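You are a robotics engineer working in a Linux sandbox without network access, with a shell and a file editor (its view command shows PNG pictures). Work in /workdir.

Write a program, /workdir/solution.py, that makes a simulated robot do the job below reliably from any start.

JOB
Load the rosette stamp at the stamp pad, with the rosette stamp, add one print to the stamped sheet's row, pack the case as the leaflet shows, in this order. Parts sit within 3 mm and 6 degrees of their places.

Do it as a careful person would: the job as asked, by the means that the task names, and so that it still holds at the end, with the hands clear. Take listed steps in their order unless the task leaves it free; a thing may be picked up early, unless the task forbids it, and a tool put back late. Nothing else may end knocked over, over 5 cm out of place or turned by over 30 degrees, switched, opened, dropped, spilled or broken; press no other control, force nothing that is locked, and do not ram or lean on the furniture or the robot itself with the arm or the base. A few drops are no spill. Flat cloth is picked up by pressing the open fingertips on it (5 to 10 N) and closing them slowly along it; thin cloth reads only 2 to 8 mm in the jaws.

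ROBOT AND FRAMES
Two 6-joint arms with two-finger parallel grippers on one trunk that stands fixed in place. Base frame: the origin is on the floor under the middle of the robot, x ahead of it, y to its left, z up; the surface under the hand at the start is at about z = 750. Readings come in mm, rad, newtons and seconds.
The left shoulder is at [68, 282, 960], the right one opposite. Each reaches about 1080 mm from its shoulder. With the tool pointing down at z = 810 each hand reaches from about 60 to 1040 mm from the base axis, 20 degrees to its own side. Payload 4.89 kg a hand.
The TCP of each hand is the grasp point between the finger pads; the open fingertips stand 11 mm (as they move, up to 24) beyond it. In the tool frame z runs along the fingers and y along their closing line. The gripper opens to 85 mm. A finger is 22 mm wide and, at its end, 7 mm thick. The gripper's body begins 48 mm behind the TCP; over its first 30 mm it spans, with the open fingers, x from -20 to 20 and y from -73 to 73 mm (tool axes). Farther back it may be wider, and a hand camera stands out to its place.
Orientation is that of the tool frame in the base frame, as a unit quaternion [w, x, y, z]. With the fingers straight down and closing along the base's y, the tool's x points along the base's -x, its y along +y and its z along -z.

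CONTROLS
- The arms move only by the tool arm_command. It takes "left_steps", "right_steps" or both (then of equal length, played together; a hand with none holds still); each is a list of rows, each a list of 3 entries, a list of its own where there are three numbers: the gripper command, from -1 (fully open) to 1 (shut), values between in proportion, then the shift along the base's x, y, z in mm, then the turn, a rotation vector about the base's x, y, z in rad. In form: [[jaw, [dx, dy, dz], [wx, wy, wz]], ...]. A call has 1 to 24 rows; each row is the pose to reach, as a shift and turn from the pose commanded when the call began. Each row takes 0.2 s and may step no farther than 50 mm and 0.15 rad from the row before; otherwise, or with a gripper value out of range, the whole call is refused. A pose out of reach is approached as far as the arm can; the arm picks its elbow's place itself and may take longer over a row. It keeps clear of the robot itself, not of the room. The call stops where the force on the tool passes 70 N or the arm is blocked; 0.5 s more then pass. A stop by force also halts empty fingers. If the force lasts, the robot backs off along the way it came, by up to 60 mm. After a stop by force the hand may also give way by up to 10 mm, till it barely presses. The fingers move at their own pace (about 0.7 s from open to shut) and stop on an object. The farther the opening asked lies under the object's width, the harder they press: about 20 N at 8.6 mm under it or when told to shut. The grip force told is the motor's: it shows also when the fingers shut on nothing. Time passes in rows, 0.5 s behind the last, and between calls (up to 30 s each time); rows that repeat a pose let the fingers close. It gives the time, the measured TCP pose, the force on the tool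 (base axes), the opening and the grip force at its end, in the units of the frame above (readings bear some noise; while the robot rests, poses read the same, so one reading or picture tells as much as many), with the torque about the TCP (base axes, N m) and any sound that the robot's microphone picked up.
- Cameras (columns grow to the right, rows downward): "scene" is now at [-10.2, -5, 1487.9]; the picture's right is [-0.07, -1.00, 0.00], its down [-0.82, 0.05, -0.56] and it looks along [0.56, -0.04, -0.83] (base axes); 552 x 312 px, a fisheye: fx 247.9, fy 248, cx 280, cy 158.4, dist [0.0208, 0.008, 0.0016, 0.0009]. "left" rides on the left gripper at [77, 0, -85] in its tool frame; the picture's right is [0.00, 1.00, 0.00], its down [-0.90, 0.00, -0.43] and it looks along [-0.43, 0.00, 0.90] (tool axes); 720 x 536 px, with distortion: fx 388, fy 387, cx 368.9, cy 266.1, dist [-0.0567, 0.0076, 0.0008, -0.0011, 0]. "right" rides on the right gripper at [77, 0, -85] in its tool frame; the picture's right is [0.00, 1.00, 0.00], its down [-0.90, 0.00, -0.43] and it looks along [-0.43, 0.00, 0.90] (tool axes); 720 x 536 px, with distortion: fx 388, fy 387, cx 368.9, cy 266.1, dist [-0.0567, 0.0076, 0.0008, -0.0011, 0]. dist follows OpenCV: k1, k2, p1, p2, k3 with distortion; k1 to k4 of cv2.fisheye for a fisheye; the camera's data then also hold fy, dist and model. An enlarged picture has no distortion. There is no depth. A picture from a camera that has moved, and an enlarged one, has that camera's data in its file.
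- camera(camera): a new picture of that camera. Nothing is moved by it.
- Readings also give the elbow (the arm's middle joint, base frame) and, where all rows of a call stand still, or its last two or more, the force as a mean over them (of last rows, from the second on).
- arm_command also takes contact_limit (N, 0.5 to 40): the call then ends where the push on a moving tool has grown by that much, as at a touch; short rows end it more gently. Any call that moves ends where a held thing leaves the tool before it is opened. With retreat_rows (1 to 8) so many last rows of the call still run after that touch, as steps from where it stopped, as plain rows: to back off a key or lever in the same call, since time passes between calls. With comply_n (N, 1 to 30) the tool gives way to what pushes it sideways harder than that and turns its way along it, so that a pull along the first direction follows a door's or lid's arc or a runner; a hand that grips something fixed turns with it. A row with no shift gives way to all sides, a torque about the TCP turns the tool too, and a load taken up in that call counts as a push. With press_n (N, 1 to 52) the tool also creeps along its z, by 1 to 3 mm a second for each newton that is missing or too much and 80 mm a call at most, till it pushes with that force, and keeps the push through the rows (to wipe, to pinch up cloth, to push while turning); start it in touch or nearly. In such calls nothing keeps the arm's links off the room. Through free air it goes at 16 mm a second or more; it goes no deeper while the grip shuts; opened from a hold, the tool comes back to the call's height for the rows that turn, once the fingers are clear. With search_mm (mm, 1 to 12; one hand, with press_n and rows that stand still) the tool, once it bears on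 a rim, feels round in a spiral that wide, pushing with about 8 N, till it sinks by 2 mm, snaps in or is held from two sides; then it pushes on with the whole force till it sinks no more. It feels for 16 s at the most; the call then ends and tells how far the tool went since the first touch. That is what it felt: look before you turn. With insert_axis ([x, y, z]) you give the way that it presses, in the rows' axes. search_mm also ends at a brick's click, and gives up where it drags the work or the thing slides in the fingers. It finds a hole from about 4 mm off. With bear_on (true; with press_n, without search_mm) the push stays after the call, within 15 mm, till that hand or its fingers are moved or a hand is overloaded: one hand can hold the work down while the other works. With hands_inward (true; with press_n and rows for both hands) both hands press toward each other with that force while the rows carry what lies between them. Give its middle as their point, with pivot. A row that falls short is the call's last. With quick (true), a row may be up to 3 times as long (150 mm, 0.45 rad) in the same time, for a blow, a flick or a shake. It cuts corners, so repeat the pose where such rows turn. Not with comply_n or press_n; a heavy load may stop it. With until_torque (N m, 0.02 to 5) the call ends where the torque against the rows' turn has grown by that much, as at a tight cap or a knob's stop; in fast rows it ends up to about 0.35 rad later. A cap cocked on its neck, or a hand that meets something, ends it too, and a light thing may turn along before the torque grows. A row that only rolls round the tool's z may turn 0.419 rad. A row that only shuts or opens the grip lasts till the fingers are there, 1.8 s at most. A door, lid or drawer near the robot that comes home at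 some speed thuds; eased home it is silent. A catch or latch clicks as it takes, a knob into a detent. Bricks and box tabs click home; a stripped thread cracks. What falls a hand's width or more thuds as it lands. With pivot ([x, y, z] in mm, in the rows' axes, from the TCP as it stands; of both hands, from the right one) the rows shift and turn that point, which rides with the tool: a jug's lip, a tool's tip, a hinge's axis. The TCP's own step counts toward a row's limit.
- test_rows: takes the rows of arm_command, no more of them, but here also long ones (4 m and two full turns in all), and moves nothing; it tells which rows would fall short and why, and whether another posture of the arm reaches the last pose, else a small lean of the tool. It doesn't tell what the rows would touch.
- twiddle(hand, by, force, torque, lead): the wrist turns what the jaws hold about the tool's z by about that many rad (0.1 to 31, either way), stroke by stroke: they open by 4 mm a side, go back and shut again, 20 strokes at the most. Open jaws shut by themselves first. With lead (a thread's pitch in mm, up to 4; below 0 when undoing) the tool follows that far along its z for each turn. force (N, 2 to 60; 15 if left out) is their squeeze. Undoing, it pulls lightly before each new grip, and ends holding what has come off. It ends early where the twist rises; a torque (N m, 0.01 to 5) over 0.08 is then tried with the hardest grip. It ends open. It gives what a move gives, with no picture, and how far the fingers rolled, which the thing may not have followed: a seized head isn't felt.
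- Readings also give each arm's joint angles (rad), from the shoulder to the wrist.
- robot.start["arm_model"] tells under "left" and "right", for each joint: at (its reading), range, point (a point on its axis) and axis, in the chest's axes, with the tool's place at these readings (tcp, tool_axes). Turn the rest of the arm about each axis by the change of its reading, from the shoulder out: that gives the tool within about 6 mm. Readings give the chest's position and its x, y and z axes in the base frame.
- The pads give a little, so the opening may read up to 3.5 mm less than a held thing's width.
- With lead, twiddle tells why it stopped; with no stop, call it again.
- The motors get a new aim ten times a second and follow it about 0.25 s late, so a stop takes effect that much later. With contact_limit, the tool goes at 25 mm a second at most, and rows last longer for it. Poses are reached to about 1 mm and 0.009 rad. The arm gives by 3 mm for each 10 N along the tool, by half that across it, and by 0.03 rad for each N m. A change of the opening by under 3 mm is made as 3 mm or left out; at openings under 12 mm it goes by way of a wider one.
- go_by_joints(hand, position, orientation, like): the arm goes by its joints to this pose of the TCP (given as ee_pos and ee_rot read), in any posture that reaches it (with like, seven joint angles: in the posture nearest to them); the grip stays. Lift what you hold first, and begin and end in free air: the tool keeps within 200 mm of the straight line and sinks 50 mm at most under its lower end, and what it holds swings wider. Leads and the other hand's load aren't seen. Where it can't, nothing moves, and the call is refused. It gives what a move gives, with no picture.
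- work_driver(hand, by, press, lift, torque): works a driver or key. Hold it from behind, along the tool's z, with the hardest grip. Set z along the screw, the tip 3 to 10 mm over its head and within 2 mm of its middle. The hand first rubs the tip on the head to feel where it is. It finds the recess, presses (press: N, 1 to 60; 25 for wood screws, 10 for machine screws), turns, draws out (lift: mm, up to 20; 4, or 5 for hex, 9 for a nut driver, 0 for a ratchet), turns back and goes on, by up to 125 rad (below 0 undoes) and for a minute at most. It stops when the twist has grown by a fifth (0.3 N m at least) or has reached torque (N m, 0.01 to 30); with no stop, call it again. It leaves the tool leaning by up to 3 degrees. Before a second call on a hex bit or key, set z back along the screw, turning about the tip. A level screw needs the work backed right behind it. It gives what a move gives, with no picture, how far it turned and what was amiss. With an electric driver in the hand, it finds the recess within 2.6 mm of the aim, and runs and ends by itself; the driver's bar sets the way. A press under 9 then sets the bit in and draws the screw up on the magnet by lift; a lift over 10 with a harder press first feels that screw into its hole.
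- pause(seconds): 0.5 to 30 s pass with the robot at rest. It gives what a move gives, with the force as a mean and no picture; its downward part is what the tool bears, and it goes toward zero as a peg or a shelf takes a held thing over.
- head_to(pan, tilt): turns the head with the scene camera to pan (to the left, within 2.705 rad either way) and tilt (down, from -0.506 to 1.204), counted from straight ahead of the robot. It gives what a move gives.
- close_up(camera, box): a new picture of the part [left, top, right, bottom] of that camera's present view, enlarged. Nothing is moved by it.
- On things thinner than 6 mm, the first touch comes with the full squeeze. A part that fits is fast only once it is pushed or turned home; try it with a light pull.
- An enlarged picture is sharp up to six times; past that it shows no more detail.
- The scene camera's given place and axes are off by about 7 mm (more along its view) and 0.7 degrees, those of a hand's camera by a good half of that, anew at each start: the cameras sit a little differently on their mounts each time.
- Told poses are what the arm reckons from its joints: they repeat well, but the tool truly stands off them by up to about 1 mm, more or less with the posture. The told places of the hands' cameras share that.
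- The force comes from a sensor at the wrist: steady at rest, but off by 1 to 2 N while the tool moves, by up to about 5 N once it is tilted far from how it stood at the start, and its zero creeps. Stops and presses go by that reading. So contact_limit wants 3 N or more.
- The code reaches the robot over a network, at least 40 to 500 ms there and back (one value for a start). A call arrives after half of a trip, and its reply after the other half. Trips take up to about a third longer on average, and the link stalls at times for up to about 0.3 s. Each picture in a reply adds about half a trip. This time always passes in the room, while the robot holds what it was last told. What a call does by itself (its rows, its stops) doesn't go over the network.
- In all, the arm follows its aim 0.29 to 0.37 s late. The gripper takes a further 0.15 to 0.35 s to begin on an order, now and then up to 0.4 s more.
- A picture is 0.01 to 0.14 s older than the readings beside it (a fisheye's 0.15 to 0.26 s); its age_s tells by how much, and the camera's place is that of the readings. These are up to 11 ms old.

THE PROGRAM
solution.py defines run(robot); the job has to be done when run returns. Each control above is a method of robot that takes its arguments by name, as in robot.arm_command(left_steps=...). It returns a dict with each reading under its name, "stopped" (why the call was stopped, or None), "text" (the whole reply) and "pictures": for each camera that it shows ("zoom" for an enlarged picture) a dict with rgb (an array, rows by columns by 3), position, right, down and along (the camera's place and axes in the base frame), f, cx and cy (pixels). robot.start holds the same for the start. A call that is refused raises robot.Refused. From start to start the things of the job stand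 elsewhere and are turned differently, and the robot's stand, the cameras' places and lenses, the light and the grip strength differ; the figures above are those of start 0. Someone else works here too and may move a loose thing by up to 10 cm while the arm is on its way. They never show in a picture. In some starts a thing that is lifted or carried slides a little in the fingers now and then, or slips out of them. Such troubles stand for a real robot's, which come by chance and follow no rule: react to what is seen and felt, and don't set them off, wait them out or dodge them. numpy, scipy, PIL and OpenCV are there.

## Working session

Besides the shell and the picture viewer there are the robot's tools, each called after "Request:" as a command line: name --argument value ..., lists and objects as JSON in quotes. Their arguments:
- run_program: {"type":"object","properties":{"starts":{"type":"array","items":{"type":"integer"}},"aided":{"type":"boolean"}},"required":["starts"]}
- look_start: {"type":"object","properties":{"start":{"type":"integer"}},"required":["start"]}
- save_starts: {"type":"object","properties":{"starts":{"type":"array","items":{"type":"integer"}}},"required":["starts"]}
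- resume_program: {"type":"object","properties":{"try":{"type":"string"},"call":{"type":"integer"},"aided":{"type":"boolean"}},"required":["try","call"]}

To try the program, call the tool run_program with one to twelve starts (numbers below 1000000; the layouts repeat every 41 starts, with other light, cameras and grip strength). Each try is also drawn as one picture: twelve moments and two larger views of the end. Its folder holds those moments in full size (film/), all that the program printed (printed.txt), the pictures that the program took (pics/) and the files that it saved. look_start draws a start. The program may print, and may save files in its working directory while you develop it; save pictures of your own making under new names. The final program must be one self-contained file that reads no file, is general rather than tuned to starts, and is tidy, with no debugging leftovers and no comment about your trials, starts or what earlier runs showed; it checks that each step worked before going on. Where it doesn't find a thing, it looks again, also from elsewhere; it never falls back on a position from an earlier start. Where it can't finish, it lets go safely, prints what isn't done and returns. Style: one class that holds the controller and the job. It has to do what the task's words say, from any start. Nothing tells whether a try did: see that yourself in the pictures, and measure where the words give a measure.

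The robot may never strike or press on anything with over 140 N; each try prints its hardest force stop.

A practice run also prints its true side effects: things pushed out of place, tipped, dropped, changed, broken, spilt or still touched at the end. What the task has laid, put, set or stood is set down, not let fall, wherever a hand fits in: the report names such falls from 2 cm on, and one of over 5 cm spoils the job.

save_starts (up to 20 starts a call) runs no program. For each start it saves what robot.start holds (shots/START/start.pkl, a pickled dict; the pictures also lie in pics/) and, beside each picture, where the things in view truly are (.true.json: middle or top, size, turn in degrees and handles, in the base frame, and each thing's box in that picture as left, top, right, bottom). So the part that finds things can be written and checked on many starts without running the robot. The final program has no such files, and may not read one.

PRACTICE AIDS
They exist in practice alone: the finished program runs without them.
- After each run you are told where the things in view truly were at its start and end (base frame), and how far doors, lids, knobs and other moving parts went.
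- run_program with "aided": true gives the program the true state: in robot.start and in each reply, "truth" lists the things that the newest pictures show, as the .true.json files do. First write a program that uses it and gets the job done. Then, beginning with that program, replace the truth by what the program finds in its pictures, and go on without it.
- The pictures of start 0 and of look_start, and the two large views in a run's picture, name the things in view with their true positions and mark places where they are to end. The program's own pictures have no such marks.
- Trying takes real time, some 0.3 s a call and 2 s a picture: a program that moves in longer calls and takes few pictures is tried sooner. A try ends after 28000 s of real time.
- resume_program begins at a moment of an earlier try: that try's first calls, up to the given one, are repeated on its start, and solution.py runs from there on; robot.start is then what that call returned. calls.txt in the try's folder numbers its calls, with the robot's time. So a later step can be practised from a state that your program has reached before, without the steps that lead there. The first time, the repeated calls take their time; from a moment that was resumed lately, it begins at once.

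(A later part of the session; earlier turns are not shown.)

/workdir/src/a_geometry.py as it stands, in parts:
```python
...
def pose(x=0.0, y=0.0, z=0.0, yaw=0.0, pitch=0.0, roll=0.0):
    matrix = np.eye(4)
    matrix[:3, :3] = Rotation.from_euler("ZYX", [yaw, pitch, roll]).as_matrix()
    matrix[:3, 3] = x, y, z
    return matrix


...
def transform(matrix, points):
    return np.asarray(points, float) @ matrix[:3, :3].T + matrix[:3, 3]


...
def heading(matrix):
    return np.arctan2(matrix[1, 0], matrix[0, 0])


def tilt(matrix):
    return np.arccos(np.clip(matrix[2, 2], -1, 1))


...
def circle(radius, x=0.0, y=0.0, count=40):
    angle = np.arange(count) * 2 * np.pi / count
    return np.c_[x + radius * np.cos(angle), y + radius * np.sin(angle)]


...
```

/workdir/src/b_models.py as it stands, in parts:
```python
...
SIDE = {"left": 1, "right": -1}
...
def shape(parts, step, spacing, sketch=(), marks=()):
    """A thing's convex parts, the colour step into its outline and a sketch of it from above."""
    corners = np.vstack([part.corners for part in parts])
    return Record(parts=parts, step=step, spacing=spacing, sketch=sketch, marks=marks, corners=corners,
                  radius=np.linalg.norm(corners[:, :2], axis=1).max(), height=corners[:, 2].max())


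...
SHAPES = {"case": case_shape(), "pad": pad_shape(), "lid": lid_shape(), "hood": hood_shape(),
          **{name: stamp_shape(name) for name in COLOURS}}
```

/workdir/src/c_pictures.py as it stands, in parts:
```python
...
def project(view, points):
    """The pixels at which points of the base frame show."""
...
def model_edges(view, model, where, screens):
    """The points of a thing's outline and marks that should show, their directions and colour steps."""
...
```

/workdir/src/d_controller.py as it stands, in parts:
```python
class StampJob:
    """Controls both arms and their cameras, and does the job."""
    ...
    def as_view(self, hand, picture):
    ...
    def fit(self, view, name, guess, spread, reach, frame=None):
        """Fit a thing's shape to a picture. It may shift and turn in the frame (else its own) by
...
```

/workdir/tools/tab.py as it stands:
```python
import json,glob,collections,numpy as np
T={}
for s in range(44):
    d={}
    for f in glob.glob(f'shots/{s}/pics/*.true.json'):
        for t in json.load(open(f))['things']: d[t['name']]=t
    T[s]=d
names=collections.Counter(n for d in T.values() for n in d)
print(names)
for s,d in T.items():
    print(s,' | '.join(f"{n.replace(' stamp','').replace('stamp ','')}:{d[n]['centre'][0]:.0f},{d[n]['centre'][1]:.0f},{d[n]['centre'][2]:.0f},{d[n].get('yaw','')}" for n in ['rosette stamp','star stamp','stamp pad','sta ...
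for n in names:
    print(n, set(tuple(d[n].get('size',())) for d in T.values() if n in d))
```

```bash
cd /workdir && cat src/a_geometry.py src/b_models.py src/c_pictures.py
```

```text
"""Ink the rosette stamp, add a print to the sheet's row and pack the stamp case.

Lengths are in mm and angles in rad. A pose is a 4 x 4 matrix. The frame of a thing lies under
its middle, with x along its length and z up. Things are found by their colours in the hand
cameras' pictures and then measured by fitting their shapes to the edges seen there.
"""
from types import SimpleNamespace as Record

import cv2
import numpy as np
from scipy.ndimage import gaussian_filter1d
from scipy.spatial import ConvexHull
from scipy.spatial.transform import Rotation


# ---------------------------------------------------------------- poses and shapes

def pose(x=0.0, y=0.0, z=0.0, yaw=0.0, pitch=0.0, roll=0.0):
    matrix = np.eye(4)
    matrix[:3, :3] = Rotation.from_euler("ZYX", [yaw, pitch, roll]).as_matrix()
    matrix[:3, 3] = x, y, z
    return matrix


def offset(vector):
    """The pose of a shift and a rotation vector, given as six numbers."""
    matrix = pose(*vector[:3])
    matrix[:3, :3] = Rotation.from_rotvec(vector[3:]).as_matrix()
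    return matrix


def inverse(matrix):
    return np.linalg.inv(matrix)


def transform(matrix, points):
    return np.asarray(points, float) @ matrix[:3, :3].T + matrix[:3, 3]


def raised(matrix, height):
    return pose(z=height) @ matrix


def heading(matrix):
    return np.arctan2(matrix[1, 0], matrix[0, 0])


def tilt(matrix):
    return np.arccos(np.clip(matrix[2, 2], -1, 1))


def wrap(angle, period=2 * np.pi):
    return (angle + period / 2) % period - period / 2


def apart(first, second):
    """The level distance of two poses."""
    return np.linalg.norm(first[:2, 3] - second[:2, 3])


def circle(radius, x=0.0, y=0.0, count=40):
    angle = np.arange(count) * 2 * np.pi / count
    return np.c_[x + radius * np.cos(angle), y + radius * np.sin(angle)]


def rectangle(length, width, x=0.0, y=0.0):
    return np.array([[-1, -1], [1, -1], [1, 1], [-1, 1]]) * [length / 2, width / 2] + [x, y]


def level(outline, z):
    return np.c_[outline, np.full(len(outline), float(z))]


def solid(*points):
    """A convex part: its corners and its bounding planes."""
    hull = ConvexHull(np.vstack(points))
    return Record(corners=hull.points[hull.vertices], planes=np.unique(hull.equations.round(3), axis=0))


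def prism(outline, bottom, top):
    return solid(level(outline, bottom), level(outline, top))


def turned(*profile):
    """A convex part turned about z from (radius, height) pairs."""
    return solid(*(level(circle(radius), z) for radius, z in profile))


def pierces(part, eye, points, margin, end=1.0):
    """Whether the sight lines from eye to the points (or on to `end` times as far) meet the part."""
    normals = part.planes[:, :3]
    room = margin - part.planes[:, 3] - normals @ eye
    rate = (points - eye) @ normals.T
    share = room / np.where(np.abs(rate) < 1e-9, 1e-9, rate)
    enter = np.where(rate < 0, share, 0).max(axis=1)
    leave = np.where(rate >= 0, share, end).min(axis=1)
    return enter < np.minimum(leave, end)


def along(loop, spacing):
    """Points spread evenly round a closed line, and the line's direction at each."""
    sides = np.roll(loop, -1, axis=0) - loop
    lengths = np.linalg.norm(sides, axis=1)
    ends = np.cumsum(lengths)
    runs = np.arange(spacing / 2, ends[-1], spacing)
    side = np.searchsorted(ends, runs)
    directions = sides[side] / lengths[side, None]
    return loop[side] + directions * (runs - ends[side] + lengths[side])[:, None], directions


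# ---------------------------------------------------------------- the robot

DESK = 750.0
SIDE = {"left": 1, "right": -1}
SHOULDER = np.array([60.0, 420.0, 960.0])
WRIST_BEHIND, WRIST_ASIDE, WRIST_LINK = 242.0, 133.0, 100.0
EASY_STRETCH, FULL_STRETCH, WRIST_ROLL = 785.0, 810.0, 2.85
CAMERA_PLACE = np.array([77.0, 0.0, -85.0])
JAWS = 85.0
DOWNWARD = pose(pitch=np.pi)
TRAVEL_HEIGHT = DESK + 125


def hand_pose(x, y, z, yaw=0.0, lean=0.0):
    """Fingers down, the camera behind them as seen along yaw, the fingertips leaning ahead."""
    return pose(x, y, z, yaw, -lean) @ DOWNWARD


def fingertip(opening):
    """How far the fingertips stand beyond the TCP."""
    return np.sqrt(57.5 ** 2 - (opening / 2 - 5.5) ** 2) - 33


def gripper(opening):
    """The fingers, their linkage and the body, in the tool's frame."""
    tip, half = fingertip(opening), opening / 2
    parts = [prism(rectangle(44, 100), -85, -48)]
    for side in (-1, 1):
        parts.append(prism(rectangle(22, 7.5, y=side * (half + 3.75)), tip - 38, tip))
        parts.append(solid(level(rectangle(15, 9, y=side * (half + 8)), tip - 1),
                           level(rectangle(15, 20, y=side * (half + 12)), tip - 40)))
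        parts.append(solid(level(rectangle(30, 26, y=side * (half + 13)), tip - 38),
                           level(rectangle(40, 30 + half / 2, y=side * (28 + 0.45 * half)), -60)))
    return parts


def posture(hand, tool):
    """The arm's bearing, its stretch from shoulder to wrist and the wrist's roll at a tool pose."""
    wrist = tool[:3, 3] - WRIST_BEHIND * tool[:3, 2] - SHOULDER * [1, SIDE[hand], 1]
    aside = np.arcsin(min(1.0, WRIST_ASIDE / np.linalg.norm(wrist[:2])))
    bearing = np.arctan2(wrist[1], wrist[0]) + SIDE[hand] * aside
    link = np.cross(tool[:3, 2], [-np.sin(bearing), np.cos(bearing), 0])
    link /= np.linalg.norm(link)
    span = wrist - WRIST_LINK * link
    stretch = np.hypot(span[:2] @ [np.cos(bearing), np.sin(bearing)], span[2])
    return bearing, stretch, np.arctan2(-link @ tool[:3, 1], -link @ tool[:3, 0])


# ---------------------------------------------------------------- the things

FLOOR, DECK, BAY, WELL = 5.6, 13.0, -68.0, 14.2
WELLS = {name: (5.6 + 33.0 * (k % 4), 20.0 if k < 4 else -20.0)
         for k, name in enumerate(["rosette", "star", "heart", "sun", "moon", "flower", "arrow"])}
STAMP_HEIGHT, STEM, LABEL = 27.0, 13.3, 4.75
FELT = 11.5
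LID_ON_PAD = pose(y=-1.0, z=2.0)
KNOB, HOOD_ROOF, HOOD_HEIGHT = 20.0, 36.0, 56.0

DESK_COLOUR, WOOD, PURPLE, WHITE = (51, 40, 29), (140, 111, 72), (85, 68, 125), (172, 175, 168)
COLOURS = {"rosette": (124, 97, 136), "star": (124, 97, 136), "heart": (135, 81, 101), "sun": (135, 113, 46),
           "moon": (65, 98, 134), "flower": (135, 81, 42), "arrow": (130, 50, 51),
           "leaf": (90, 118, 53), "tick": (62, 110, 73), "drop": (64, 111, 122)}
BRIGHTER, DARKER, ANY = np.full(3, 0.58), np.full(3, -0.58), np.zeros(3)
BLUER, WARMER = np.array([-0.3, -0.35, 0.9]), np.array([0.8, 0.5, 0.0])


def mark(outline, z, step, window=None):
    """A printed edge: the colour step into it, and the opening in the deck through which it shows."""
    return Record(loop=level(outline, z), step=step, window=window)


def shape(parts, step, spacing, sketch=(), marks=()):
    """A thing's convex parts, the colour step into its outline and a sketch of it from above."""
    corners = np.vstack([part.corners for part in parts])
    return Record(parts=parts, step=step, spacing=spacing, sketch=sketch, marks=marks, corners=corners,
                  radius=np.linalg.norm(corners[:, :2], axis=1).max(), height=corners[:, 2].max())


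def case_shape():
    parts = [prism(rectangle(256, 92), 0, FLOOR), prism(rectangle(171, 82, 37.5), FLOOR, DECK),
             prism(rectangle(35, 82, -105.5), FLOOR, DECK)]
    bay = rectangle(84, 58, BAY)
    marks = [mark(bay, FLOOR + 0.2, BLUER, rectangle(92, 63, BAY))]
    sketch = [(rectangle(256, 92), WOOD), (bay, PURPLE)]
    for name, (x, y) in WELLS.items():
        sketch.append((circle(WELL, x, y), np.multiply(COLOURS[name], 0.7)))
        if name != "rosette":
            marks += [mark(circle(radius, x, y), FLOOR + 0.2, step, circle(WELL - 1.5, x, y))
                      for radius, step in ((10.97, DARKER), (9.57, BRIGHTER))]
    return shape(parts, WARMER, 2.5, sketch, marks)


def pad_shape():
    outline = np.vstack([circle(3, x, y, 16) for x, y in rectangle(80, 54)])
    parts = [prism(outline, 0, 12), prism(rectangle(84, 5, y=27.5), 10, 14)]
    sketch = [(rectangle(86, 60), PURPLE), (rectangle(80, 51, y=-1.5), (35, 32, 60))]
    return shape(parts, BLUER, 1.5, sketch)


def lid_shape():
    parts = [prism(rectangle(92, 56, y=-3.5), 11.5, 13), prism(rectangle(92, 1.5, y=-30.75), 9, 13)]
    side = np.array([[31.5, 0], [31.5, 13], [-31.5, 13], [-31.5, 9], [-22.5, 0]])
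    for x in (-45.25, 45.25):
        parts.append(solid(*(np.c_[np.full(len(side), x + half), side] for half in (-0.75, 0.75))))
    return shape(parts, BRIGHTER, 1.5, [(rectangle(92, 56, y=-3.5), WHITE)])


def hood_shape():
    parts = [prism(rectangle(254, 90), 0, HOOD_ROOF), turned((7, 42), (10, 45), (10, 53), (7.5, HOOD_HEIGHT))]
    return shape(parts, ANY, 2.5, [(rectangle(254, 90), (71, 68, 67)), (circle(KNOB / 2), WOOD)])


def stamp_shape(name):
    parts = [turned((9, 0), (13.5, 3.7), (13.5, 8.3)), turned((6.8, 8), (6.6, 25.8), (5.5, STAMP_HEIGHT))]
    marks = [mark(circle(LABEL), STAMP_HEIGHT, DARKER), mark(circle(0.872 * LABEL), STAMP_HEIGHT, BRIGHTER)]
    return shape(parts, ANY, 1.0, marks=marks if name != "rosette" else ())


SHAPES = {"case": case_shape(), "pad": pad_shape(), "lid": lid_shape(), "hood": hood_shape(),
          **{name: stamp_shape(name) for name in COLOURS}}


# ---------------------------------------------------------------- pictures

def project(view, points):
    """The pixels at which points of the base frame show."""
    local = transform(inverse(view.camera), points)
    x, y = (local[..., k] / np.maximum(local[..., 2], 5.0) for k in (0, 1))
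    k1, k2, p1, p2, k3 = view.distortion
    r2 = x * x + y * y
    radial = 1 + r2 * (k1 + r2 * (k2 + r2 * k3))
    bent = np.stack([x * radial + 2 * p1 * x * y + p2 * (r2 + 2 * x * x),
                     y * radial + 2 * p2 * x * y + p1 * (r2 + 2 * y * y)], axis=-1)
    return bent * view.focal + view.centre


def sample(image, pixels):
    pixels = np.clip(pixels, -100, 10000).astype(np.float32)
    return cv2.remap(image, pixels[..., 0], pixels[..., 1], cv2.INTER_LINEAR)


def tones(rgb):
    """Log brightness and two log colour ratios, of which shadows change little but the first."""
    red, green, blue = np.moveaxis(np.log(np.asarray(rgb, np.float32) + 3), -1, 0)
    return np.stack([(red + green + blue) / 3, red - green, blue - green], axis=-1)


def rectify(view, plane, half, grain):
    """The picture laid on a square of a plane's x and y, and where it shows that plane."""
    steps = np.arange(-round(half / grain), round(half / grain) + 1) * grain
    x, y = np.meshgrid(steps, steps)
    pixels = project(view, transform(plane, np.dstack([x, y, 0 * x])))
    shrink = grain * view.focal[0] / np.linalg.norm(view.camera[:3, 3] - plane[:3, 3])
    image = cv2.GaussianBlur(view.rgb, (0, 0), max(0.3, 0.4 * shrink))
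    return sample(image, pixels), sample(view.clear, pixels) > 0.99


def peaks(score, count, spacing):
    """The highest separate peaks of a square map, as (score, cells from its middle, index)."""
    score, middle, found = score.copy(), (len(score) - 1) / 2, []
    for _ in range(count):
        row, column = np.unravel_index(np.argmax(score), score.shape)
        found.append((score[row, column], np.array([column - middle, row - middle]), (row, column)))
        cv2.circle(score, (int(column), int(row)), int(spacing), -1.0, -1)
    return found


def match(image, pattern, angles):
    """For each pixel, the best correlation with the pattern turned by the angles, and that angle."""
    middle = (len(pattern) - 1) // 2
    padded = cv2.copyMakeBorder(image, *[middle] * 4, cv2.BORDER_REPLICATE)
    best, best_angle = np.full(image.shape[:2], -1.0, np.float32), np.zeros(image.shape[:2])
    for angle in angles:
        turn = cv2.getRotationMatrix2D((middle, middle), -np.degrees(angle), 1.0)
        template = cv2.warpAffine(pattern, turn, pattern.shape[:2], borderMode=cv2.BORDER_REPLICATE)
        score = cv2.matchTemplate(padded, template, cv2.TM_CCOEFF_NORMED)
        best_angle[score > best] = angle
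        best = np.maximum(best, score)
    return best, best_angle


def model_edges(view, model, where, screens):
    """The points of a thing's outline and marks that should show, their directions and colour steps."""
    eye = transform(inverse(where), view.camera[:3, 3])
    groups = []
    for part in model.parts:
        pixels = project(view, transform(where, part.corners)).astype(np.float32)
        points, directions = along(part.corners[cv2.convexHull(pixels, False, True, False)[:, 0]], model.spacing)
        shown = np.ones(len(points), bool)
        for other in model.parts:
            if other is not part:
                shown &= ~pierces(other, eye, points, 0.3, end=9.0)
        groups.append((points[shown], directions[shown], np.tile(model.step, (shown.sum(), 1))))
    for printed in model.marks:
        points, directions = along(printed.loop, 0.7 * model.spacing)
        shown = np.ones(len(points), bool)
        if printed.window is not None:
            at_deck = points + (eye - points) * (DECK - points[:, 2:]) / (eye[2] - points[:, 2:])
            window = printed.window.astype(np.float32)
            shown = np.array([cv2.pointPolygonTest(window, tuple(point[:2]), False) > 0 for point in at_deck])
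        groups.append((points[shown], directions[shown], np.tile(printed.step, (shown.sum(), 1))))
    points, directions, steps = (np.vstack(column) for column in zip(*groups))
    shown = sample(view.clear, project(view, transform(where, points))[None])[0] > 0.99
    for screen, place in screens:
        local = inverse(place) @ where
        for part in screen.parts:
            shown &= ~pierces(part, transform(local, eye), transform(local, points), 1.0)
    return points[shown], directions[shown], steps[shown]


def seen_edges(view, model, where, screens, reach):
    """For each model edge point, the likeliest edge of the picture within reach of it."""
    points, directions, steps = model_edges(view, model, where, screens)
    if len(points) < 12:
        return None
    pixels = project(view, transform(where, points))
    tangents = project(view, transform(where, points + 0.1 * directions)) - pixels
    tangents /= np.linalg.norm(tangents, axis=1, keepdims=True)
    inward = np.c_[tangents[:, 1], -tangents[:, 0]]
    scale = view.focal[0] / np.linalg.norm(view.camera[:3, 3] - where[:3, 3])
    span = max(reach * scale, 2.0)
    places = np.linspace(-1.5, 1.5, 49) * span
    blur = max(0.7, span / 8)
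    image = cv2.GaussianBlur(view.rgb, (0, 0), 0.7 * blur)
    across = pixels[:, None] + places[:, None] * inward[:, None]
    profile = sum(sample(image, across + k * 2 * blur * tangents[:, None]) for k in (-1, 0, 1)) / 3
    cell = places[1] - places[0]
    slope = gaussian_filter1d(profile, 0.7 * blur / cell, axis=1, order=1) * blur / cell
    strength = np.where(steps.any(axis=1)[:, None], np.einsum("nsk,nk->ns", slope, steps),
                        np.linalg.norm(slope, axis=2))
    before, here, after = strength[:, :-2], strength[:, 1:-1], strength[:, 2:]
    merit = np.where((here >= before) & (here > after), here, 0) * np.exp(-(places[1:-1] / span) ** 2)
    best = np.arange(len(points)), merit.argmax(axis=1)
    shift = 0.5 * (before - after)[best] / np.minimum((before - 2 * here + after)[best], -1e-6)
    found = pixels + (places[1:-1][best[1]] + cell * np.clip(shift, -1, 1))[:, None] * inward
    contrast = merit[best] / (profile.mean(axis=(1, 2)) + 15)
    return Record(view=view, points=points, found=found, inward=inward, scale=scale,
                  weight=np.clip(contrast / 0.03 - 0.3, 0, 1))


def misfit(edges, view, where):
    """How far, in mm, the edges seen lie from those of the thing at a pose."""
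    return np.sum((project(view, transform(where, edges.points)) - edges.found) * edges.inward, axis=1) / edges.scale


def solve(errors, weight, start, spread, tolerance):
    """Robust least squares over parameters that are expected within their spread of zero."""
    values = np.array(start, float)
    free = np.flatnonzero(spread)
    for _ in range(5):
        error = errors(values)
        slopes = np.array([errors(values + 0.01 * spread * (np.arange(len(values)) == k)) - error
                           for k in free]).T / 0.01
        trust = weight / (1 + (error / tolerance) ** 2) ** 2 / (3 * tolerance) ** 2
        normal = slopes.T @ (slopes * trust[:, None]) + np.eye(len(free))
        values[free] -= spread[free] * np.linalg.solve(normal, slopes.T @ (trust * error) + values[free] / spread[free])
    return values
```

```bash
cd /workdir && cat src/d_controller.py tools/rec.py tools/x4.py tools/build.sh tools/mont.py
```

```text
class StampJob:
    """Controls both arms and their cameras, and does the job."""

    def __init__(self, robot):
        self.robot = robot
        self.state = dict(robot.start)
        self.jaws = {hand: JAWS for hand in SIDE}
        self.mount = {hand: np.eye(4) for hand in SIDE}
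        self.at = {}

    # ------------------------------------------------------------ moving

    def tool(self, hand):
        w, x, y, z = self.state[f"{hand}_ee_rot"]
        matrix = pose(*self.state[f"{hand}_ee_pos"])
        matrix[:3, :3] = Rotation.from_quat([x, y, z, w]).as_matrix()
        return matrix

    def opening(self, hand):
        return self.state[f"{hand}_opening"]

    def force(self, hand):
        return np.array(self.state[f"{hand}_ft_force"])

    def play(self, hand, poses, **options):
        """Send poses as rows; false if the robot stopped on the way."""
        origin = self.tool(hand)
        jaw = 1 - 2 * self.jaws[hand] / JAWS
        for first in range(0, len(poses), 20):
            rows = [[jaw, (step[:3, 3] - origin[:3, 3]).tolist(),
                     Rotation.from_matrix(step[:3, :3] @ origin[:3, :3].T).as_rotvec().tolist()]
                    for step in poses[first:first + 20]]
            self.state.update(self.robot.arm_command(**{f"{hand}_steps": rows}, **options))
            if self.state["stopped"]:
                return False
            origin = poses[first + len(rows) - 1]
        return True

    def line(self, hand, start, end, stride):
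        """Poses on a straight line, turning the way round that the wrist allows."""
        def numbers(tool):
            yaw, pitch, roll = Rotation.from_matrix((tool @ DOWNWARD)[:3, :3]).as_euler("ZYX")
            bearing = posture(hand, tool)[0]
            return np.r_[tool[:3, 3], bearing + wrap(yaw - bearing), pitch, roll]

        first = numbers(start)
        change = numbers(end) - first
        count = int(max(np.linalg.norm(change[:3]) / stride, np.linalg.norm(change[3:]) / 0.11)) + 1
        return [pose(*(first + change * (k + 1) / count)) @ DOWNWARD for k in range(count)]

    def move(self, hand, *waypoints, stride=40.0, **options):
        poses = [self.tool(hand)]
        for waypoint in waypoints:
            poses += self.line(hand, poses[-1], waypoint, stride)
        return self.play(hand, poses[1:], **options)

    def travel(self, hand, target):
        """Go to a pose over everything that stands on the desk."""
        start = self.tool(hand)
        return self.move(hand, *(raised(end, max(0.0, TRAVEL_HEIGHT - end[2, 3])) for end in (start, target)), target)

    def set_jaws(self, hand, opening):
        self.jaws[hand] = opening
        self.play(hand, [self.tool(hand)])

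    # ------------------------------------------------------------ looking

    def as_view(self, hand, picture):
        tool = self.tool(hand)
        told = pose(*transform(tool, CAMERA_PLACE))
        axes = np.array([picture[axis] for axis in ("right", "down", "along")]).T
        told[:3, :3] = Rotation.from_matrix(axes).as_matrix()
        view = Record(rgb=picture["rgb"].astype(np.float32), tool=tool, told=told, camera=told @ self.mount[hand],
                      focal=np.array([picture["f"], picture.get("fy", picture["f"])]),
                      centre=np.array([picture["cx"], picture["cy"]]), distortion=picture.get("dist", np.zeros(5)))
        clear = np.zeros(view.rgb.shape[:2], np.float32)
        clear[4:-4, 4:-4] = 1
        for part in gripper(self.opening(hand)):
            hull = cv2.convexHull(np.clip(project(view, transform(tool, part.corners)), -9000, 9000).astype(np.int32))
            cv2.fillConvexPoly(clear, hull, 0)
            cv2.polylines(clear, [hull], True, 0, int(view.focal[0] / 55))
        view.clear = clear
        return view

    def look(self, hand):
        self.state.update(self.robot.camera(camera=hand))
        return self.as_view(hand, self.state["pictures"][hand])

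    def look_close(self, hand, point, radius):
        """An enlarged picture of what lies within a radius of a point."""
        lens = self.lens[hand]
        camera = self.tool(hand) @ inverse(lens.tool) @ lens.told @ self.mount[hand]
        size = np.array(lens.rgb.shape[1::-1])
        half = size / size[1] * np.clip(radius * lens.focal[1] / np.linalg.norm(point - camera[:3, 3]), 44, size[1] / 2)
        middle = np.clip(project(Record(**{**vars(lens), "camera": camera}), point), half, size - half)
        self.state.update(self.robot.close_up(camera=hand, box=[int(k) for k in np.r_[middle - half, middle + half]]))
        return self.as_view(hand, self.state["pictures"]["zoom"])

    def viewpoint(self, point, distance, yaw=0.0, lean=0.0):
        """The tool pose from which the camera sees a point in the clear middle of its picture."""
        tool = hand_pose(0, 0, 0, yaw, lean)
        sight = tool[:3, :3] @ [-0.26, 0, 0.966]
        tool[:3, 3] = point - distance * sight - tool[:3, :3] @ CAMERA_PLACE
        return tool

    def screens(self, name):
        """The other things that may hide parts of a thing."""
        return [(SHAPES[other], where) for other, where in self.at.items() if other not in (name, "case")]

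    def fit(self, view, name, guess, spread, reach, frame=None):
        """Fit a thing's shape to a picture. It may shift and turn in the frame (else its own) by
        about the spread. Gives its pose and the share of its edges that the picture bears out."""
        frame = guess if frame is None else frame
        inner = inverse(frame) @ guess
        values, edges = np.zeros(6), None
        for scope in np.geomspace(reach, 0.6, 5):
            edges = seen_edges(view, SHAPES[name], frame @ offset(values) @ inner, self.screens(name), scope)
            if edges is None:
                return guess, 0.0
            values = solve(lambda v: misfit(edges, view, frame @ offset(v) @ inner), edges.weight,
                           values, np.array(spread), max(scope / 2, 0.7 / edges.scale))
        where = frame @ offset(values) @ inner
        close = np.abs(misfit(edges, view, where)) < max(0.4, 1.0 / edges.scale)
        return where, np.mean(close * edges.weight)

    def candidates(self, view, name, middle, radius, height):
        """Places near the middle where the picture resembles a thing's sketch, the best first."""
        model, grain, balance = SHAPES[name], 2.5, np.float32([1, 2, 2])
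        image, shown = rectify(view, pose(*middle[:2], height), radius + model.radius, grain)
        if not shown.any():
            return []
        image = tones(image) * balance
        image[~shown] = np.median(image[shown], axis=0)
        half = int(model.radius / grain) + 3
        pattern = np.full((2 * half + 1, 2 * half + 1, 3), DESK_COLOUR, np.uint8)
        for outline, colour in model.sketch:
            corners = np.round((outline / grain + half) * 16).astype(np.int32)
            cv2.fillPoly(pattern, [corners], [float(c) for c in colour], cv2.LINE_AA, 4)
        score, angle = match(image, tones(pattern) * balance, np.radians(np.arange(0, 360, 6)))
        return [(value, pose(*(middle[:2] + cells * grain), DESK, angle[index]))
                for value, cells, index in peaks(score, 3, 12)]

    def calibrate(self, hand):
        """Work out how a hand's camera sits on its mount, from views of the case from several sides."""
        case, views = self.at["case"], []
        for yaw, lean in ((-1.2, 0.0), (1.2, 0.0), (0.0, 0.45), (0.0, -0.15)):
            self.travel(hand, self.viewpoint(case[:3, 3], 250, yaw + posture(hand, case @ DOWNWARD)[0], lean))
            views.append(self.look(hand))
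        spread = np.array([4, 4, 4, 0.008, 0.008, 0.008, 10, 10, 0.3, 0, 0, 0.05])

        def mounted(view, values):
            return Record(**{**vars(view), "camera": view.told @ offset(values[:6])})

        def errors(values):
            return np.concatenate([misfit(seen, mounted(seen.view, values), case @ offset(values[6:])) for seen in edges])

        values = np.zeros(12)
        for scope in np.geomspace(10, 1.2, 6):
            edges = [seen_edges(mounted(view, values), SHAPES["case"], case @ offset(values[6:]), self.screens("case"), scope)
                     for view in views]
            weight = np.concatenate([seen.weight for seen in edges])
            values = solve(errors, weight, values, spread, scope / 2)
        self.mount[hand], self.at["case"] = offset(values[:6]), case @ offset(values[6:])
        print(hand, values.round(4), np.median(np.abs(errors(values))), np.mean(weight * (np.abs(errors(values)) < 0.6)))


# ======== practice only ========
import pickle, time
np.set_printoptions(precision=2,suppress=True,linewidth=200)
class Rec:
    def __init__(s,robot):
        s.r=robot; s.start=robot.start; s.Refused=robot.Refused; s.log=[('start',{},s.strip(robot.start))]; s.T={}; s.tr(robot.start)
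    def strip(s,r):
        r=dict(r); r['pictures']={k:{a:(b if a!='rgb' else cv2.imencode('.png',b,[cv2.IMWRITE_PNG_COMPRESSION,1])[1]) for a,b in p.items()} for k,p in r.get('pictures',{}).items()}; return r
    def tr(s,r):
        for t in r.get('truth') or []: s.T[t['name']]=t
    def __getattr__(s,n):
        def f(**k):
            r=getattr(s.r,n)(**k); s.log.append((n,k,s.strip(r))); s.tr(r); return r
        return f
    def save(s,extra=None): pickle.dump((s.log,extra),open('log.pkl','wb'))
    def true(s,n):
        full={'case':'stamp case','pad':'stamp pad','lid':'stamp pad lid','hood':'clear hood'}.get(n,n+' stamp')
        t=s.T.get(full)
        return None if t is None else pose(t['centre'][0],t['centre'][1],t['foot_top_z'][0],np.radians(t['yaw']))
def brief(T): return f"[{T[0,3]:.1f} {T[1,3]:.1f} {T[2,3]:.1f} | {np.degrees(heading(T)):.1f} t{np.degrees(tilt(T)):.1f}]"
def run(robot):
    robot=Rec(robot); j=StampJob(robot); t0=time.time()
    j.lens={h:j.as_view(h,robot.start['pictures'][h]) for h in SIDE}
    try:
        j.travel('left',hand_pose(450,400,1050))
        j.travel('right',hand_pose(560,-250,1100)); v=j.look('right')
        c=j.candidates(v,'case',np.array([600,-250]),250,DESK+10); print([(round(float(s),2),brief(T)) for s,T in c])
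        j.at['case'],q=j.fit(v,'case',c[0][1],[10,10,3,0,0,.1],8); print(brief(j.at['case']),q)
        j.calibrate('right'); print(brief(j.at['case']),brief(robot.true('case')))
        def views(h,n,z,r,L):
            T=robot.true(n); P=T[:3,3]+[0,0,z]
            for yaw,lean,d in L:
                j.travel(h,j.viewpoint(P,d,np.radians(yaw),np.radians(lean))); j.look_close(h,P,r)
        views('right','hood',25,105,[(8,-10,260),(8,25,260),(-82,20,280),(98,0,280),(50,40,280)])
        j.travel('right',hand_pose(400,-650,1050))
        j.calibrate('left'); print(brief(j.at['case']))
        views('left','hood',25,105,[(8,0,260),(-50,30,280)])
        views('left','star',13,22,[(0,-10,170),(-70,20,190),(60,40,220),(-40,55,260)])
        views('left','rosette',13,22,[(0,0,170),(-50,35,220)])
        views('left','lid',8,50,[(31,-10,190),(-59,30,220),(31,45,240),(-140,30,220),(100,10,200)])
        h='left'; L=robot.true('lid'); G=L@hand_pose(-52,0,6+fingertip(63)); j.jaws[h]=76
        j.travel(h,raised(G,30)); j.move(h,G,stride=10); j.set_jaws(h,0); j.move(h,raised(G,20),stride=5)
        G2=hand_pose(660,340,G[2,3]-2,-np.pi/2); j.move(h,raised(G2,20)); j.move(h,raised(G2,-2),stride=2,contact_limit=3); j.set_jaws(h,76); j.move(h,raised(G2,100)); j.look(h); j.jaws[h]=85
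        views('left','pad',8,50,[(31,-10,190),(-59,30,220),(31,45,240),(-140,30,220),(100,10,200)])
        views('left','lid',8,50,[(0,-10,190),(-90,30,220),(-150,30,220)])
        for pan in (1.2,-1.2): robot.head_to(pan=pan,tilt=0.5); robot.camera(camera='scene')
    finally: robot.save(j.mount); print('real',time.time()-t0)
#!/bin/bash
cd /workdir
if [ -n "$1" ]; then cat src/*.py tools/rec.py tools/$1 > solution.py; else cat src/*.py > solution.py; fi
python3 -m py_compile solution.py && wc -l solution.py
import sys,numpy as np
from PIL import Image, ImageDraw
# mont.py out cols width [-r] files
a=sys.argv[1:]; out=a[0]; cols=int(a[1]); w=int(a[2]); a=a[3:]
rot='-r' in a; br='-b' in a; fs=[x for x in a if x not in('-r','-b')]
ims=[Image.open(f).convert('RGB') for f in fs]
if rot: ims=[i.rotate(180) for i in ims]
if br: ims=[Image.fromarray((255*np.clip(np.array(i)/np.percentile(np.array(i),99.5),0,1)**0.8).astype('uint8')) for i in ims]
ims=[i.resize((w,int(i.height*w/i.width)),Image.LANCZOS) for i in ims]
h=max(i.height for i in ims); rows=-(-len(ims)//cols)
M=Image.new('RGB',(cols*w,rows*h))
for k,i in enumerate(ims):
    ImageDraw.Draw(i).text((3,3),'/'.join(fs[k].split('/')[-3::2]),fill=(255,255,0))
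    M.paste(i,((k%cols)*w,(k//cols)*h))
M.save(out)
```

View /workdir/start0/pics/000_scene.png

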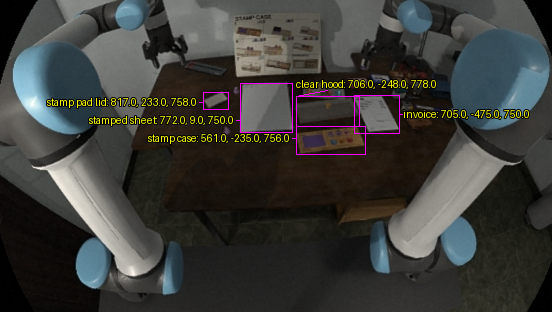

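```bash
cd /workdir && ls runs/011_start0 runs/011_start0/pics | head -120 && cat shots/0/pics/000_scene.true.json | head -c 2500; python3 tools/tab.py | head -50
```

```text
runs/011_start0:
calls.txt
film
film.png
log.pkl
pics
printed.txt
solution.py

runs/011_start0/pics:
000_left.json
000_left.png
000_right.json
000_right.png
000_scene.json
000_scene.png
003_right.json
003_right.png
006_right.json
006_right.png
010_right.json
010_right.png
013_right.json
013_right.png
015_right.json
015_right.png
018_zoom.json
018_zoom.png
020_zoom.json
020_zoom.png
023_zoom.json
023_zoom.png
027_zoom.json
027_zoom.png
030_zoom.json
030_zoom.png
034_left.json
034_left.png
038_left.json
038_left.png
041_left.json
041_left.png
043_left.json
043_left.png
046_zoom.json
046_zoom.png
048_zoom.json
048_zoom.png
051_zoom.json
051_zoom.png
053_zoom.json
053_zoom.png
057_zoom.json
057_zoom.png
060_zoom.json
060_zoom.png
062_zoom.json
062_zoom.png
065_zoom.json
065_zoom.png
067_zoom.json
067_zoom.png
070_zoom.json
070_zoom.png
072_zoom.json
072_zoom.png
076_zoom.json
076_zoom.png
081_zoom.json
081_zoom.png
094_left.json
094_left.png
097_zoom.json
097_zoom.png
100_zoom.json
100_zoom.png
102_zoom.json
102_zoom.png
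106_zoom.json
106_zoom.png
111_zoom.json
111_zoom.png
113_zoom.json
113_zoom.png
116_zoom.json
116_zoom.png
118_zoom.json
118_zoom.png
120_scene.json
120_scene.png
122_scene.json
122_scene.png
{"time_s": 0.0, "things": [{"name": "rosette stamp", "centre": [869.0, 141.0, 763.0], "size": [27.0, 27.0, 27.0], "yaw": -109.0, "tilt": 0, "foot_top_z": [750.0, 777.0]}, {"name": "stamp pad", "centre": [818.0, 233.0, 757.0], "size": [86.0, 60.0, 14.0], "yaw": -59.0, "tilt": 0, "foot_top_z": [750.0, 764.0]}, {"name": "stamped sheet", "centre": [772.0, 9.0, 750.0], "corners": [[920.0, -96.0, 750.0], [921.0, 114.0, 750.0], [624.0, 115.0, 750.0], [623.0, -95.0, 750.0]], "top_z": 750.0, "own_corners": [[624.0, 115.0, 750.0], [623.0, -95.0, 750.0], [920.0, -96.0, 750.0], [921.0, 114.0, 750.0]], "lies_open": 1.0, "box": [240, 83, 292, 132]}, {"name": "stamp case", "centre": [561.0, -235.0, 756.0], "size": [256.0, 92.0, 13.0], "yaw": -85.0, "tilt": 0, "foot_top_z": [750.0, 763.0], "box": [296, 126, 365, 154]}, {"name": "stamp pad lid", "centre": [817.0, 233.0, 758.0], "size": [92.0, 63.0, 13.0], "yaw": -59.0, "tilt": 0, "foot_top_z": [752.0, 765.0], "box": [203, 92, 228, 109]}, {"name": "star stamp", "centre": [627.0, 168.0, 763.0], "size": [27.0, 27.0, 27.0], "yaw": -60.0, "tilt": 0, "foot_top_z": [750.0, 777.0]}, {"name": "heart stamp", "centre": [880.0, -197.0, 767.0], "size": [27.0, 27.0, 27.0], "yaw": -70.0, "tilt": 0, "foot_top_z": [754.0, 781.0]}, {"name": "sun stamp", "centre": [870.0, -243.0, 767.0], "size": [27.0, 27.0, 27.0], "yaw": -106.0, "tilt": 0, "foot_top_z": [754.0, 781.0]}, {"name": "moon stamp", "centre": [867.0, -284.0, 767.0], "size": [27.0, 27.0, 27.0], "yaw": -77.0, "tilt": 0, "foot_top_z": [754.0, 781.0]}, {"name": "flower stamp", "centre": [838.0, -193.0, 767.0],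 "size": [27.0, 27.0, 27.0], "yaw": -70.0, "tilt": 0, "foot_top_z": [754.0, 781.0]}, {"name": "arrow stamp", "centre": [822.0, -278.0, 767.0], "size": [27.0, 27.0, 27.0], "yaw": -87.0, "tilt": 0, "foot_top_z": [754.0, 781.0]}, {"name": "clear hood", "centre": [706.0, -248.0, 778.0], "size": [254.0, 90.0, 56.0], "yaw": -82.0, "tilt": 0, "foot_top_z": [750.0, 806.0], "box": [296, 96, 359, 126]}, {"name": "invoice", "centre": [705.0, -475.0, 750.0], "corners": [[814.0, -544.0, 750.0], [806.0, -396.0, 750.0], [596.0, -407.0, 750.0], [604.0, -555.0, 750.0]], "top_z": 750.0, "own_corners": [[596.0, -407.0, 750.0], [604.0, -555.0, 750.0], [814.0, -544.0, 750.0], [806.0, -396.0, 750.0]], "lies_open": 1.0, "box": [354, 95, 399, 133]}, {"name": "drop stamp", "centre": [817.0, -321.0, 767.0], "size": [27.0, 27.0, 27.0], "yaw": -121.0, "tilt": 0, "foot_top_z": [754.0, 781.0]}, {"name": "tickCounter({'rosette stamp': 44, 'stamped sheet': 44, 'stamp case': 44, 'stamp pad lid': 44, 'star stamp': 44, 'sun stamp': 44, 'moon stamp': 44, 'flower stamp': 44, 'arrow stamp': 44, 'clear hood': 44, 'heart stamp': 43, 'stamp pad': 42, 'drop stamp': 42, 'leaf stamp': 42, 'invoice': 34, 'picture stamp tray': 29, 'tick stamp': 20, 'phrase stamp': 2, 'rocker blotter': 1, 'seal press lever': 1, 'seal press die': 1, 'phrase stamp wheel': 1})
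0 rosette:869,141,763,-109.0 | star:627,168,763,-60.0 | pad:818,233,757,-59.0 | stamped sheet:772,9,750, | case:561,-235,756,-85.0 | clear hood:706,-248,778,-82.0
1 rosette:835,108,763,-130.0 | star:752,164,763,61.0 | pad:925,215,757,-89.0 | stamped sheet:772,-41,750, | case:552,-278,756,-93.0 | clear hood:736,-277,778,-89.0 | picture tray:852,-299,756,-92.0
2 rosette:846,258,763,-105.0 | star:690,266,763,90.0 | pad:718,374,757,-26.0 | stamped sheet:722,109,750, | case:516,-160,756,-86.0 | clear hood:663,-157,778,-86.0 | picture tray:805,-125,756,-90.0
3 rosette:964,96,763,-119.0 | star:715,178,763,-159.0 | pad:887,194,757,-64.0 | stamped sheet:822,-41,750, | case:614,-314,756,-73.0 | clear hood:774,-290,778,-90.0
4 rosette:828,293,763,-148.0 | star:627,243,763,140.0 | pad:774,418,757,-56.0 | stamped sheet:722,109,750, | case:548,-129,756,-92.0 | clear hood:693,-127,778,-90.0
5 rosette:826,183,763,-93.0 | star:652,221,763,103.0 | pad:856,296,757,-29.0 | stamped sheet:722,59,750, | case:563,-219,756,-91.0 | clear hood:679,-181,778,-92.0 | picture tray:800,-190,756,-94.0
6 rosette:799,270,763,-120.0 | star:624,306,763,-90.0 | pad:845,359,757,-79.0 | stamped sheet:722,109,750, | case:498,-143,756,-83.0 | clear hood:680,-152,778,-83.0 | picture tray:805,-125,756,-90.0
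7 rosette:863,46,763,-100.0 | star:718,94,763,-141.0 | pad:839,141,757,-41.0 | stamped sheet:722,-90,750, | case:514,-356,756,-114.0 | clear hood:684,-358,778,-88.0
8 rosette:931,107,763,-140.0 | star:800,131,763,100.0 | stamped sheet:822,-41,750, | case:640,-300,756,-103.0 | clear hood:785,-279,778,-92.0 | picture tray:905,-275,756,-90.0
9 rosette:884,212,763,-128.0 | star:700,194,763,73.0 | pad:816,305,757,-57.0 | stamped sheet:822,9,750, | case:646,-260,756,-96.0 | clear hood:783,-245,778,-88.0
10 rosette:854,97,763,-129.0 | star:747,91,763,-51.0 | pad:834,232,757,-91.0 | stamped sheet:722,-41,750, | case:517,-308,756,-101.0 | clear hood:666,-309,778,-99.0
11 rosette:910,147,763,-136.0 | star:751,146,763,-153.0 | pad:908,247,757,-58.0 | stamped sheet:822,9,750, | case:616,-248,756,-81.0 | clear hood:769,-234,778,-86.0 | picture tray:905,-225,756,-90.0
12 rosette:830,216,763,-116.0 | star:604,216,763,-41.0 | pad:755,344,757,-83.0 | stamped sheet:722,59,750, | case:526,-214,756,-91.0 | clear hood:641,-197,778,-89.0 | picture tray:800,-159,756,-96.0
13 rosette:857,194,763,-102.0 | star:710,195,763,-61.0 | pad:796,317,757,-55.0 | stamped sheet:722,59,750, | case:501,-215,756,-92.0 | clear hood:645,-205,778,-80.0
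14 rosette:861,200,763,-113.0 | star:798,235,763,3.0 | pad:808,352,757,-52.0 | stamped sheet:722,59,750, | case:500,-210,756,-85.0 | clear hood:660,-187,778,-107.0 | picture tray:805,-175,756,-90.0
15 rosette:860,106,763,-120.0 | star:705,76,763,-122.0 | pad:818,196,757,-40.0 | stamped sheet:772,-91,750, | case:559,-371,756,-93.0 | clear hood:695,-346,778,-99.0 | picture tray:854,-316,756,-86.0
16 rosette:869,103,763,-138.0 | star:789,102,763,-132.0 | stamped sheet:772,-41,750, | case:586,-282,756,-88.0 | clear hood:724,-298,778,-88.0 | picture tray:856,-285,756,-90.0
17 rosette:909,263,763,-116.0 | star:786,247,763,-164.0 | pad:883,400,757,-60.0 | stamped sheet:822,109,750, | case:602,-152,756,-79.0 | clear hood:781,-130,778,-92.0
18 rosette:911,178,763,-109.0 | star:723,224,763,-58.0 | pad:795,246,757,-88.0 | stamped sheet:772,9,750, | case:593,-261,756,-91.0 | clear hood:710,-255,778,-87.0 | picture tray:842,-250,756,-97.0
19 rosette:790,52,763,12.0 | star:564,89,763,36.0 | pad:827,166,757,-89.0 | stamped sheet:672,-90,750, | case:448,-338,756,-105.0 | clear hood:613,-354,778,-92.0
20 rosette:876,44,763,-129.0 | star:788,97,763,-26.0 | pad:830,191,757,-65.0 | stamped sheet:772,-90,750, | case:615,-337,756,-92.0 | clear hood:732,-332,778,-91.0 | picture tray:847,-346,756,-89.0
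21 rosette:850,273,763,-140.0 | star:689,237,763,156.0 | pad:961,317,757,-41.0 | stamped sheet:822,59,750, | case:599,-191,756,-105.0 | clear hood:771,-201,778,-86.0 | picture tray:896,-191,756,-88.0
22 rosette:960,215,763,-49.0 | star:753,238,763,-166.0 | pad:823,352,757,-63.0 | stamped sheet:822,59,750, | case:638,-201,756,-98.0 | clear hood:785,-212,778,-93.0
23 rosette:875,140,763,-143.0 | star:759,93,763,-31.0 | pad:779,210,757,-81.0 | stamped sheet:772,-41,750, | case:600,-310,756,92.0 | clear hood:726,-295,778,-86.0
24 rosette:957,142,763,-134.0 | star:799,162,763,-26.0 | pad:879,303,757,-58.0 | stamped sheet:822,9,750, | case:632,-240,756,-90.0 | clear hood:789,-237,778,-89.0 | picture tray:905,-225,756,-90.0
25 rosette:888,147,763,106.0 | star:722,152,763,-51.0 | pad:773,253,757,-37.0 | stamped sheet:772,9,750, | case:577,-237,756,-86.0 | clear hood:710,-229,778,-90.0 | picture tray:855,-224,756,-88.0
26 rosette:869,205,763,-112.0 | star:737,225,763,-52.0 | pad:812,333,757,-67.0 | stamped sheet:822,9,750, | case:658,-249,756,-94.0 | clear hood:774,-246,778,-89.0 | picture tray:898,-261,756,-92.0
27 rosette:907,99,763,-127.0 | star:738,109,763,123.0 | pad:782,247,757,-64.0 | stamped sheet:772,-41,750, | case:598,-292,756,-90.0 | clear hood:720,-291,778,-88.0
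28 rosette:887,267,763,-121.0 | star:627,253,763,-22.0 | pad:806,396,757,-98.0 | stamped sheet:772,109,750, | case:553,-148,756,-97.0 | clear hood:698,-150,778,-101.0 | picture tray:841,-139,756,-94.0
29 rosette:826,106,763,-144.0 | star:914,50,763,-133.0 | pad:815,217,757,-66.0 | stamped sheet:822,-91,750, | case:648,-346,756,-91.0 | clear hood:792,-344,778,-90.0 | picture tray:905,-325,756,-90.0
30 rosette:874,88,763,-118.0 | star:791,91,763,-80.0 | pad:812,180,757,-85.0 | stamped sheet:772,-91,750, | case:558,-347,756,-64.0 | clear hood:730,-338,778,-95.0 | picture tray:859,-302,756,-90.0
31 rosette:676,139,763,-101.0 | star:618,114,763,-71.0 | pad:762,176,757,-82.0 | stamped sheet:672,-90,750, | case:445,-333,756,49.0 | clear hood:627,-348,778,-90.0 | picture tray:751,-363,756,-86.0
32 rosette:878,166,763,-114.0 | star:757,176,763,81.0 | pad:853,256,757,-86.0 | stamped sheet:772,9,750, | case:585,-237,756,-82.0 | clear hood:725,-237,778,96.0
33 rosette:901,196,763,-138.0 | star:778,226,763,-122.0 | pad:851,365,757,-96.0 | stamped sheet:822,60,750, | case:636,-200,756,-103.0 | clear hood:784,-193,778,-95.0
34 rosette:784,228,763,-111.0 | star:589,278,763,29.0 | pad:712,364,757,-43.0 | stamped sheet:672,59,750, | case:475,-205,756,-98.0 | clear hood:619,-184,778,-88.0 | picture tray:743,-195,756,-91.0
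35 rosette:756,204,763,-113.0 | star:616,228,763,-170.0 | pad:801,298,757,-48.0 | stamped sheet:722,59,750, | case:520,-211,756,-69.0 | clear hood:673,-188,778,-89.0 | picture tray:800,-164,756,-83.0
36 rosette:841,268,763,-112.0 | star:783,239,763,172.0 | pad:818,407,757,-75.0 | stamped sheet:772,109,750, | case:596,-133,756,-95.0 | clear hood:720,-147,778,-89.0 | picture tray:844,-137,756,-83.0
37 rosette:754,264,763,87.0 | star:630,311,763,26.0 | pad:758,379,757,-72.0 | stamped sheet:672,110,750, | case:447,-151,756,128.0 | clear hood:627,-148,778,-90.0 | picture tray:755,-153,756,-86.0
38 rosette:813,262,763,-122.0 | star:866,243,763,-175.0 | pad:917,355,757,-93.0 | stamped sheet:772,109,750, | case:603,-154,756,-82.0 | clear hood:733,-163,778,-88.0 | picture tray:855,-125,756,-90.0
39 rosette:876,221,763,-106.0 | star:787,240,763,-77.0 | pad:879,315,757,-30.0 | stamped sheet:822,9,750, | case:616,-261,756,-94.0 | clear hood:792,-253,778,-91.0 | picture tray:907,-219,756,-91.0
40 rosette:900,259,763,-154.0 | star:784,288,763,-167.0 | pad:885,377,757,-75.0 | stamped sheet:772,109,750, | case:546,-118,756,78.0 | clear hood:695,-148,778,-90.0
41 rosette:869,141,763,-109.0 | star:627,168,763,-60.0 | pad:818,233,757,-59.0 | stamped sheet:772,10,750, | case:561,-235,756,-85.0 | clear hood:706,-248,778,-82.0 | picture tray:848,-260,756,-99.0
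42 rosette:835,108,763,-130.0 | star:752,165,763,61.0 | pad:925,215,757,-89.0 | stamped sheet:772,-40,750, | case:552,-278,756,-93.0 | clear hood:736,-277,778,-89.0 | picture tray:852,-299,756,-92.0
43 rosette:846,258,763,-105.0 | star:690,266,763,90.0 | pad:718,374,757,-26.0 | stamped sheet:722,109,750, | case:516,-160,756,-86.0 | clear hood:663,-157,778,-86.0 | picture tray:805,-125,756,-90.0
rosette stamp {(27.0, 27.0, 27.0)}
stamp pad {(86.0, 60.0, 14.0)}
stamped sheet {()}
stamp case {(256.0, 92.0, 13.0)}
stamp pad lid {(92.0, 63.0, 13.0)}
```

```bash
cd /workdir && cat > tools/off.py <<'EOF'
# offline helpers: load the built program's namespace and the views of a log
import sys,pickle,glob,types,numpy as np,cv2,os
src=''.join(open(f).read() for f in sorted(glob.glob('/workdir/src/*.py')))
exec(src,globals())
np.set_printoptions(precision=2,suppress=True,linewidth=200)
def brief(T): return f"[{T[0,3]:.2f} {T[1,3]:.2f} {T[2,3]:.2f} | {np.degrees(heading(T)):.1f} t{np.degrees(tilt(T)):.1f}]"
FULL={'case':'stamp case','pad':'stamp pad','lid':'stamp pad lid','hood':'clear hood','sheet':'stamped sheet'}
def true(reply,n):
    for t in reply.get('truth') or []:
        if t['name']==FULL.get(n,n+' stamp'): return pose(t['centre'][0],t['centre'][1],t['foot_top_z'][0],np.radians(t['yaw']))
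def dec(r):
    r=dict(r); r['pictures']={k:{**p,'rgb':cv2.imdecode(p['rgb'],1)} for k,p in r.get('pictures',{}).items()}; return r
def load(run):
    log,extra=pickle.load(open(f'/workdir/runs/{run}/log.pkl','rb'))
    j=StampJob(types.SimpleNamespace(start=dec(log[0][2])))
    if isinstance(extra,dict) and 'left' in extra: j.mount=extra
    elif isinstance(extra,dict) and 'mount' in extra: j.mount=extra['mount']
    V={}
    for k,(n,a,r) in enumerate(log):
        j.state.update(r)
        if n in('camera','close_up') and a['camera'] in SIDE:
            def mk(r=r,a=a,st=dict(j.state),n=n):
                j.state=dict(st); v=j.as_view(a['camera'],dec(r)['pictures']['zoom' if n=='close_up' else a['camera']]); v.hand=a['camera']; v.reply=r; return v
            V[k]=mk
    return j,log,V,extra
def show(v,gain=None):
    g=gain or 255/np.percentile(v.rgb,99.5)
    return np.ascontiguousarray((255*np.clip(v.rgb*g/255,0,1)**0.8).astype(np.uint8))
def dots(im,px,c=(0,255,0),r=1):
    for p in px: cv2.circle(im,(int(p[0]*16),int(p[1]*16)),int(r*16),c,-1,cv2.LINE_AA,4)
def overlay(v,name,T,screens=(),im=None,c=(0,255,0)):
    im=show(v) if im is None else im
    p,_,_=model_edges(v,SHAPES[name],T,screens); dots(im,project(v,transform(T,p)),c); return im
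def sheet(ims,cols,w,out):
    ims=[cv2.resize(i,(w,int(i.shape[0]*w/i.shape[1])),interpolation=cv2.INTER_AREA) for i in ims]
    h=max(i.shape[0] for i in ims); M=np.zeros((h*-(-len(ims)//cols),w*cols,3),np.uint8)
    for k,i in enumerate(ims): M[(k//cols)*h:(k//cols)*h+i.shape[0],(k%cols)*w:(k%cols+1)*w]=i
    cv2.imwrite(out,M[...,::-1])
EOF
cat > /tmp/a1.py <<'EOF'
import sys; sys.path.insert(0,'/workdir/tools')
from off import *
j,log,V,_=load('011_start0'); print(list(V))
ims=[]
for k in (51,53,57,60,62,65):
    v=V[k](); n='star' if k<61 else 'rosette'; T=true(log[0][2],n)
    T,q=j.fit(v,n,T,[2,2,0,0,0,0],2); print(k,brief(T),q,v.rgb.shape,v.focal)
    ims.append(overlay(v,n,T))
sheet(ims,3,500,'/tmp/m.png')
EOF
python3 /tmp/a1.py
```

```text
[3, 5, 8, 10, 12, 14, 16, 18, 21, 23, 26, 29, 31, 33, 35, 37, 39, 41, 44, 46, 48, 50, 52, 54, 56, 59, 63, 73, 76, 78, 80, 83, 87, 89, 91, 93]Traceback (most recent call last):
  File "/tmp/a1.py", line 6, in <module>
    v=V[k](); n='star' if k<61 else 'rosette'; T=true(log[0][2],n)
      ~^^^
KeyError: 51
```

View /tmp/m.png

```text
The path /tmp/m.png does not exist. Please provide a valid path.
```

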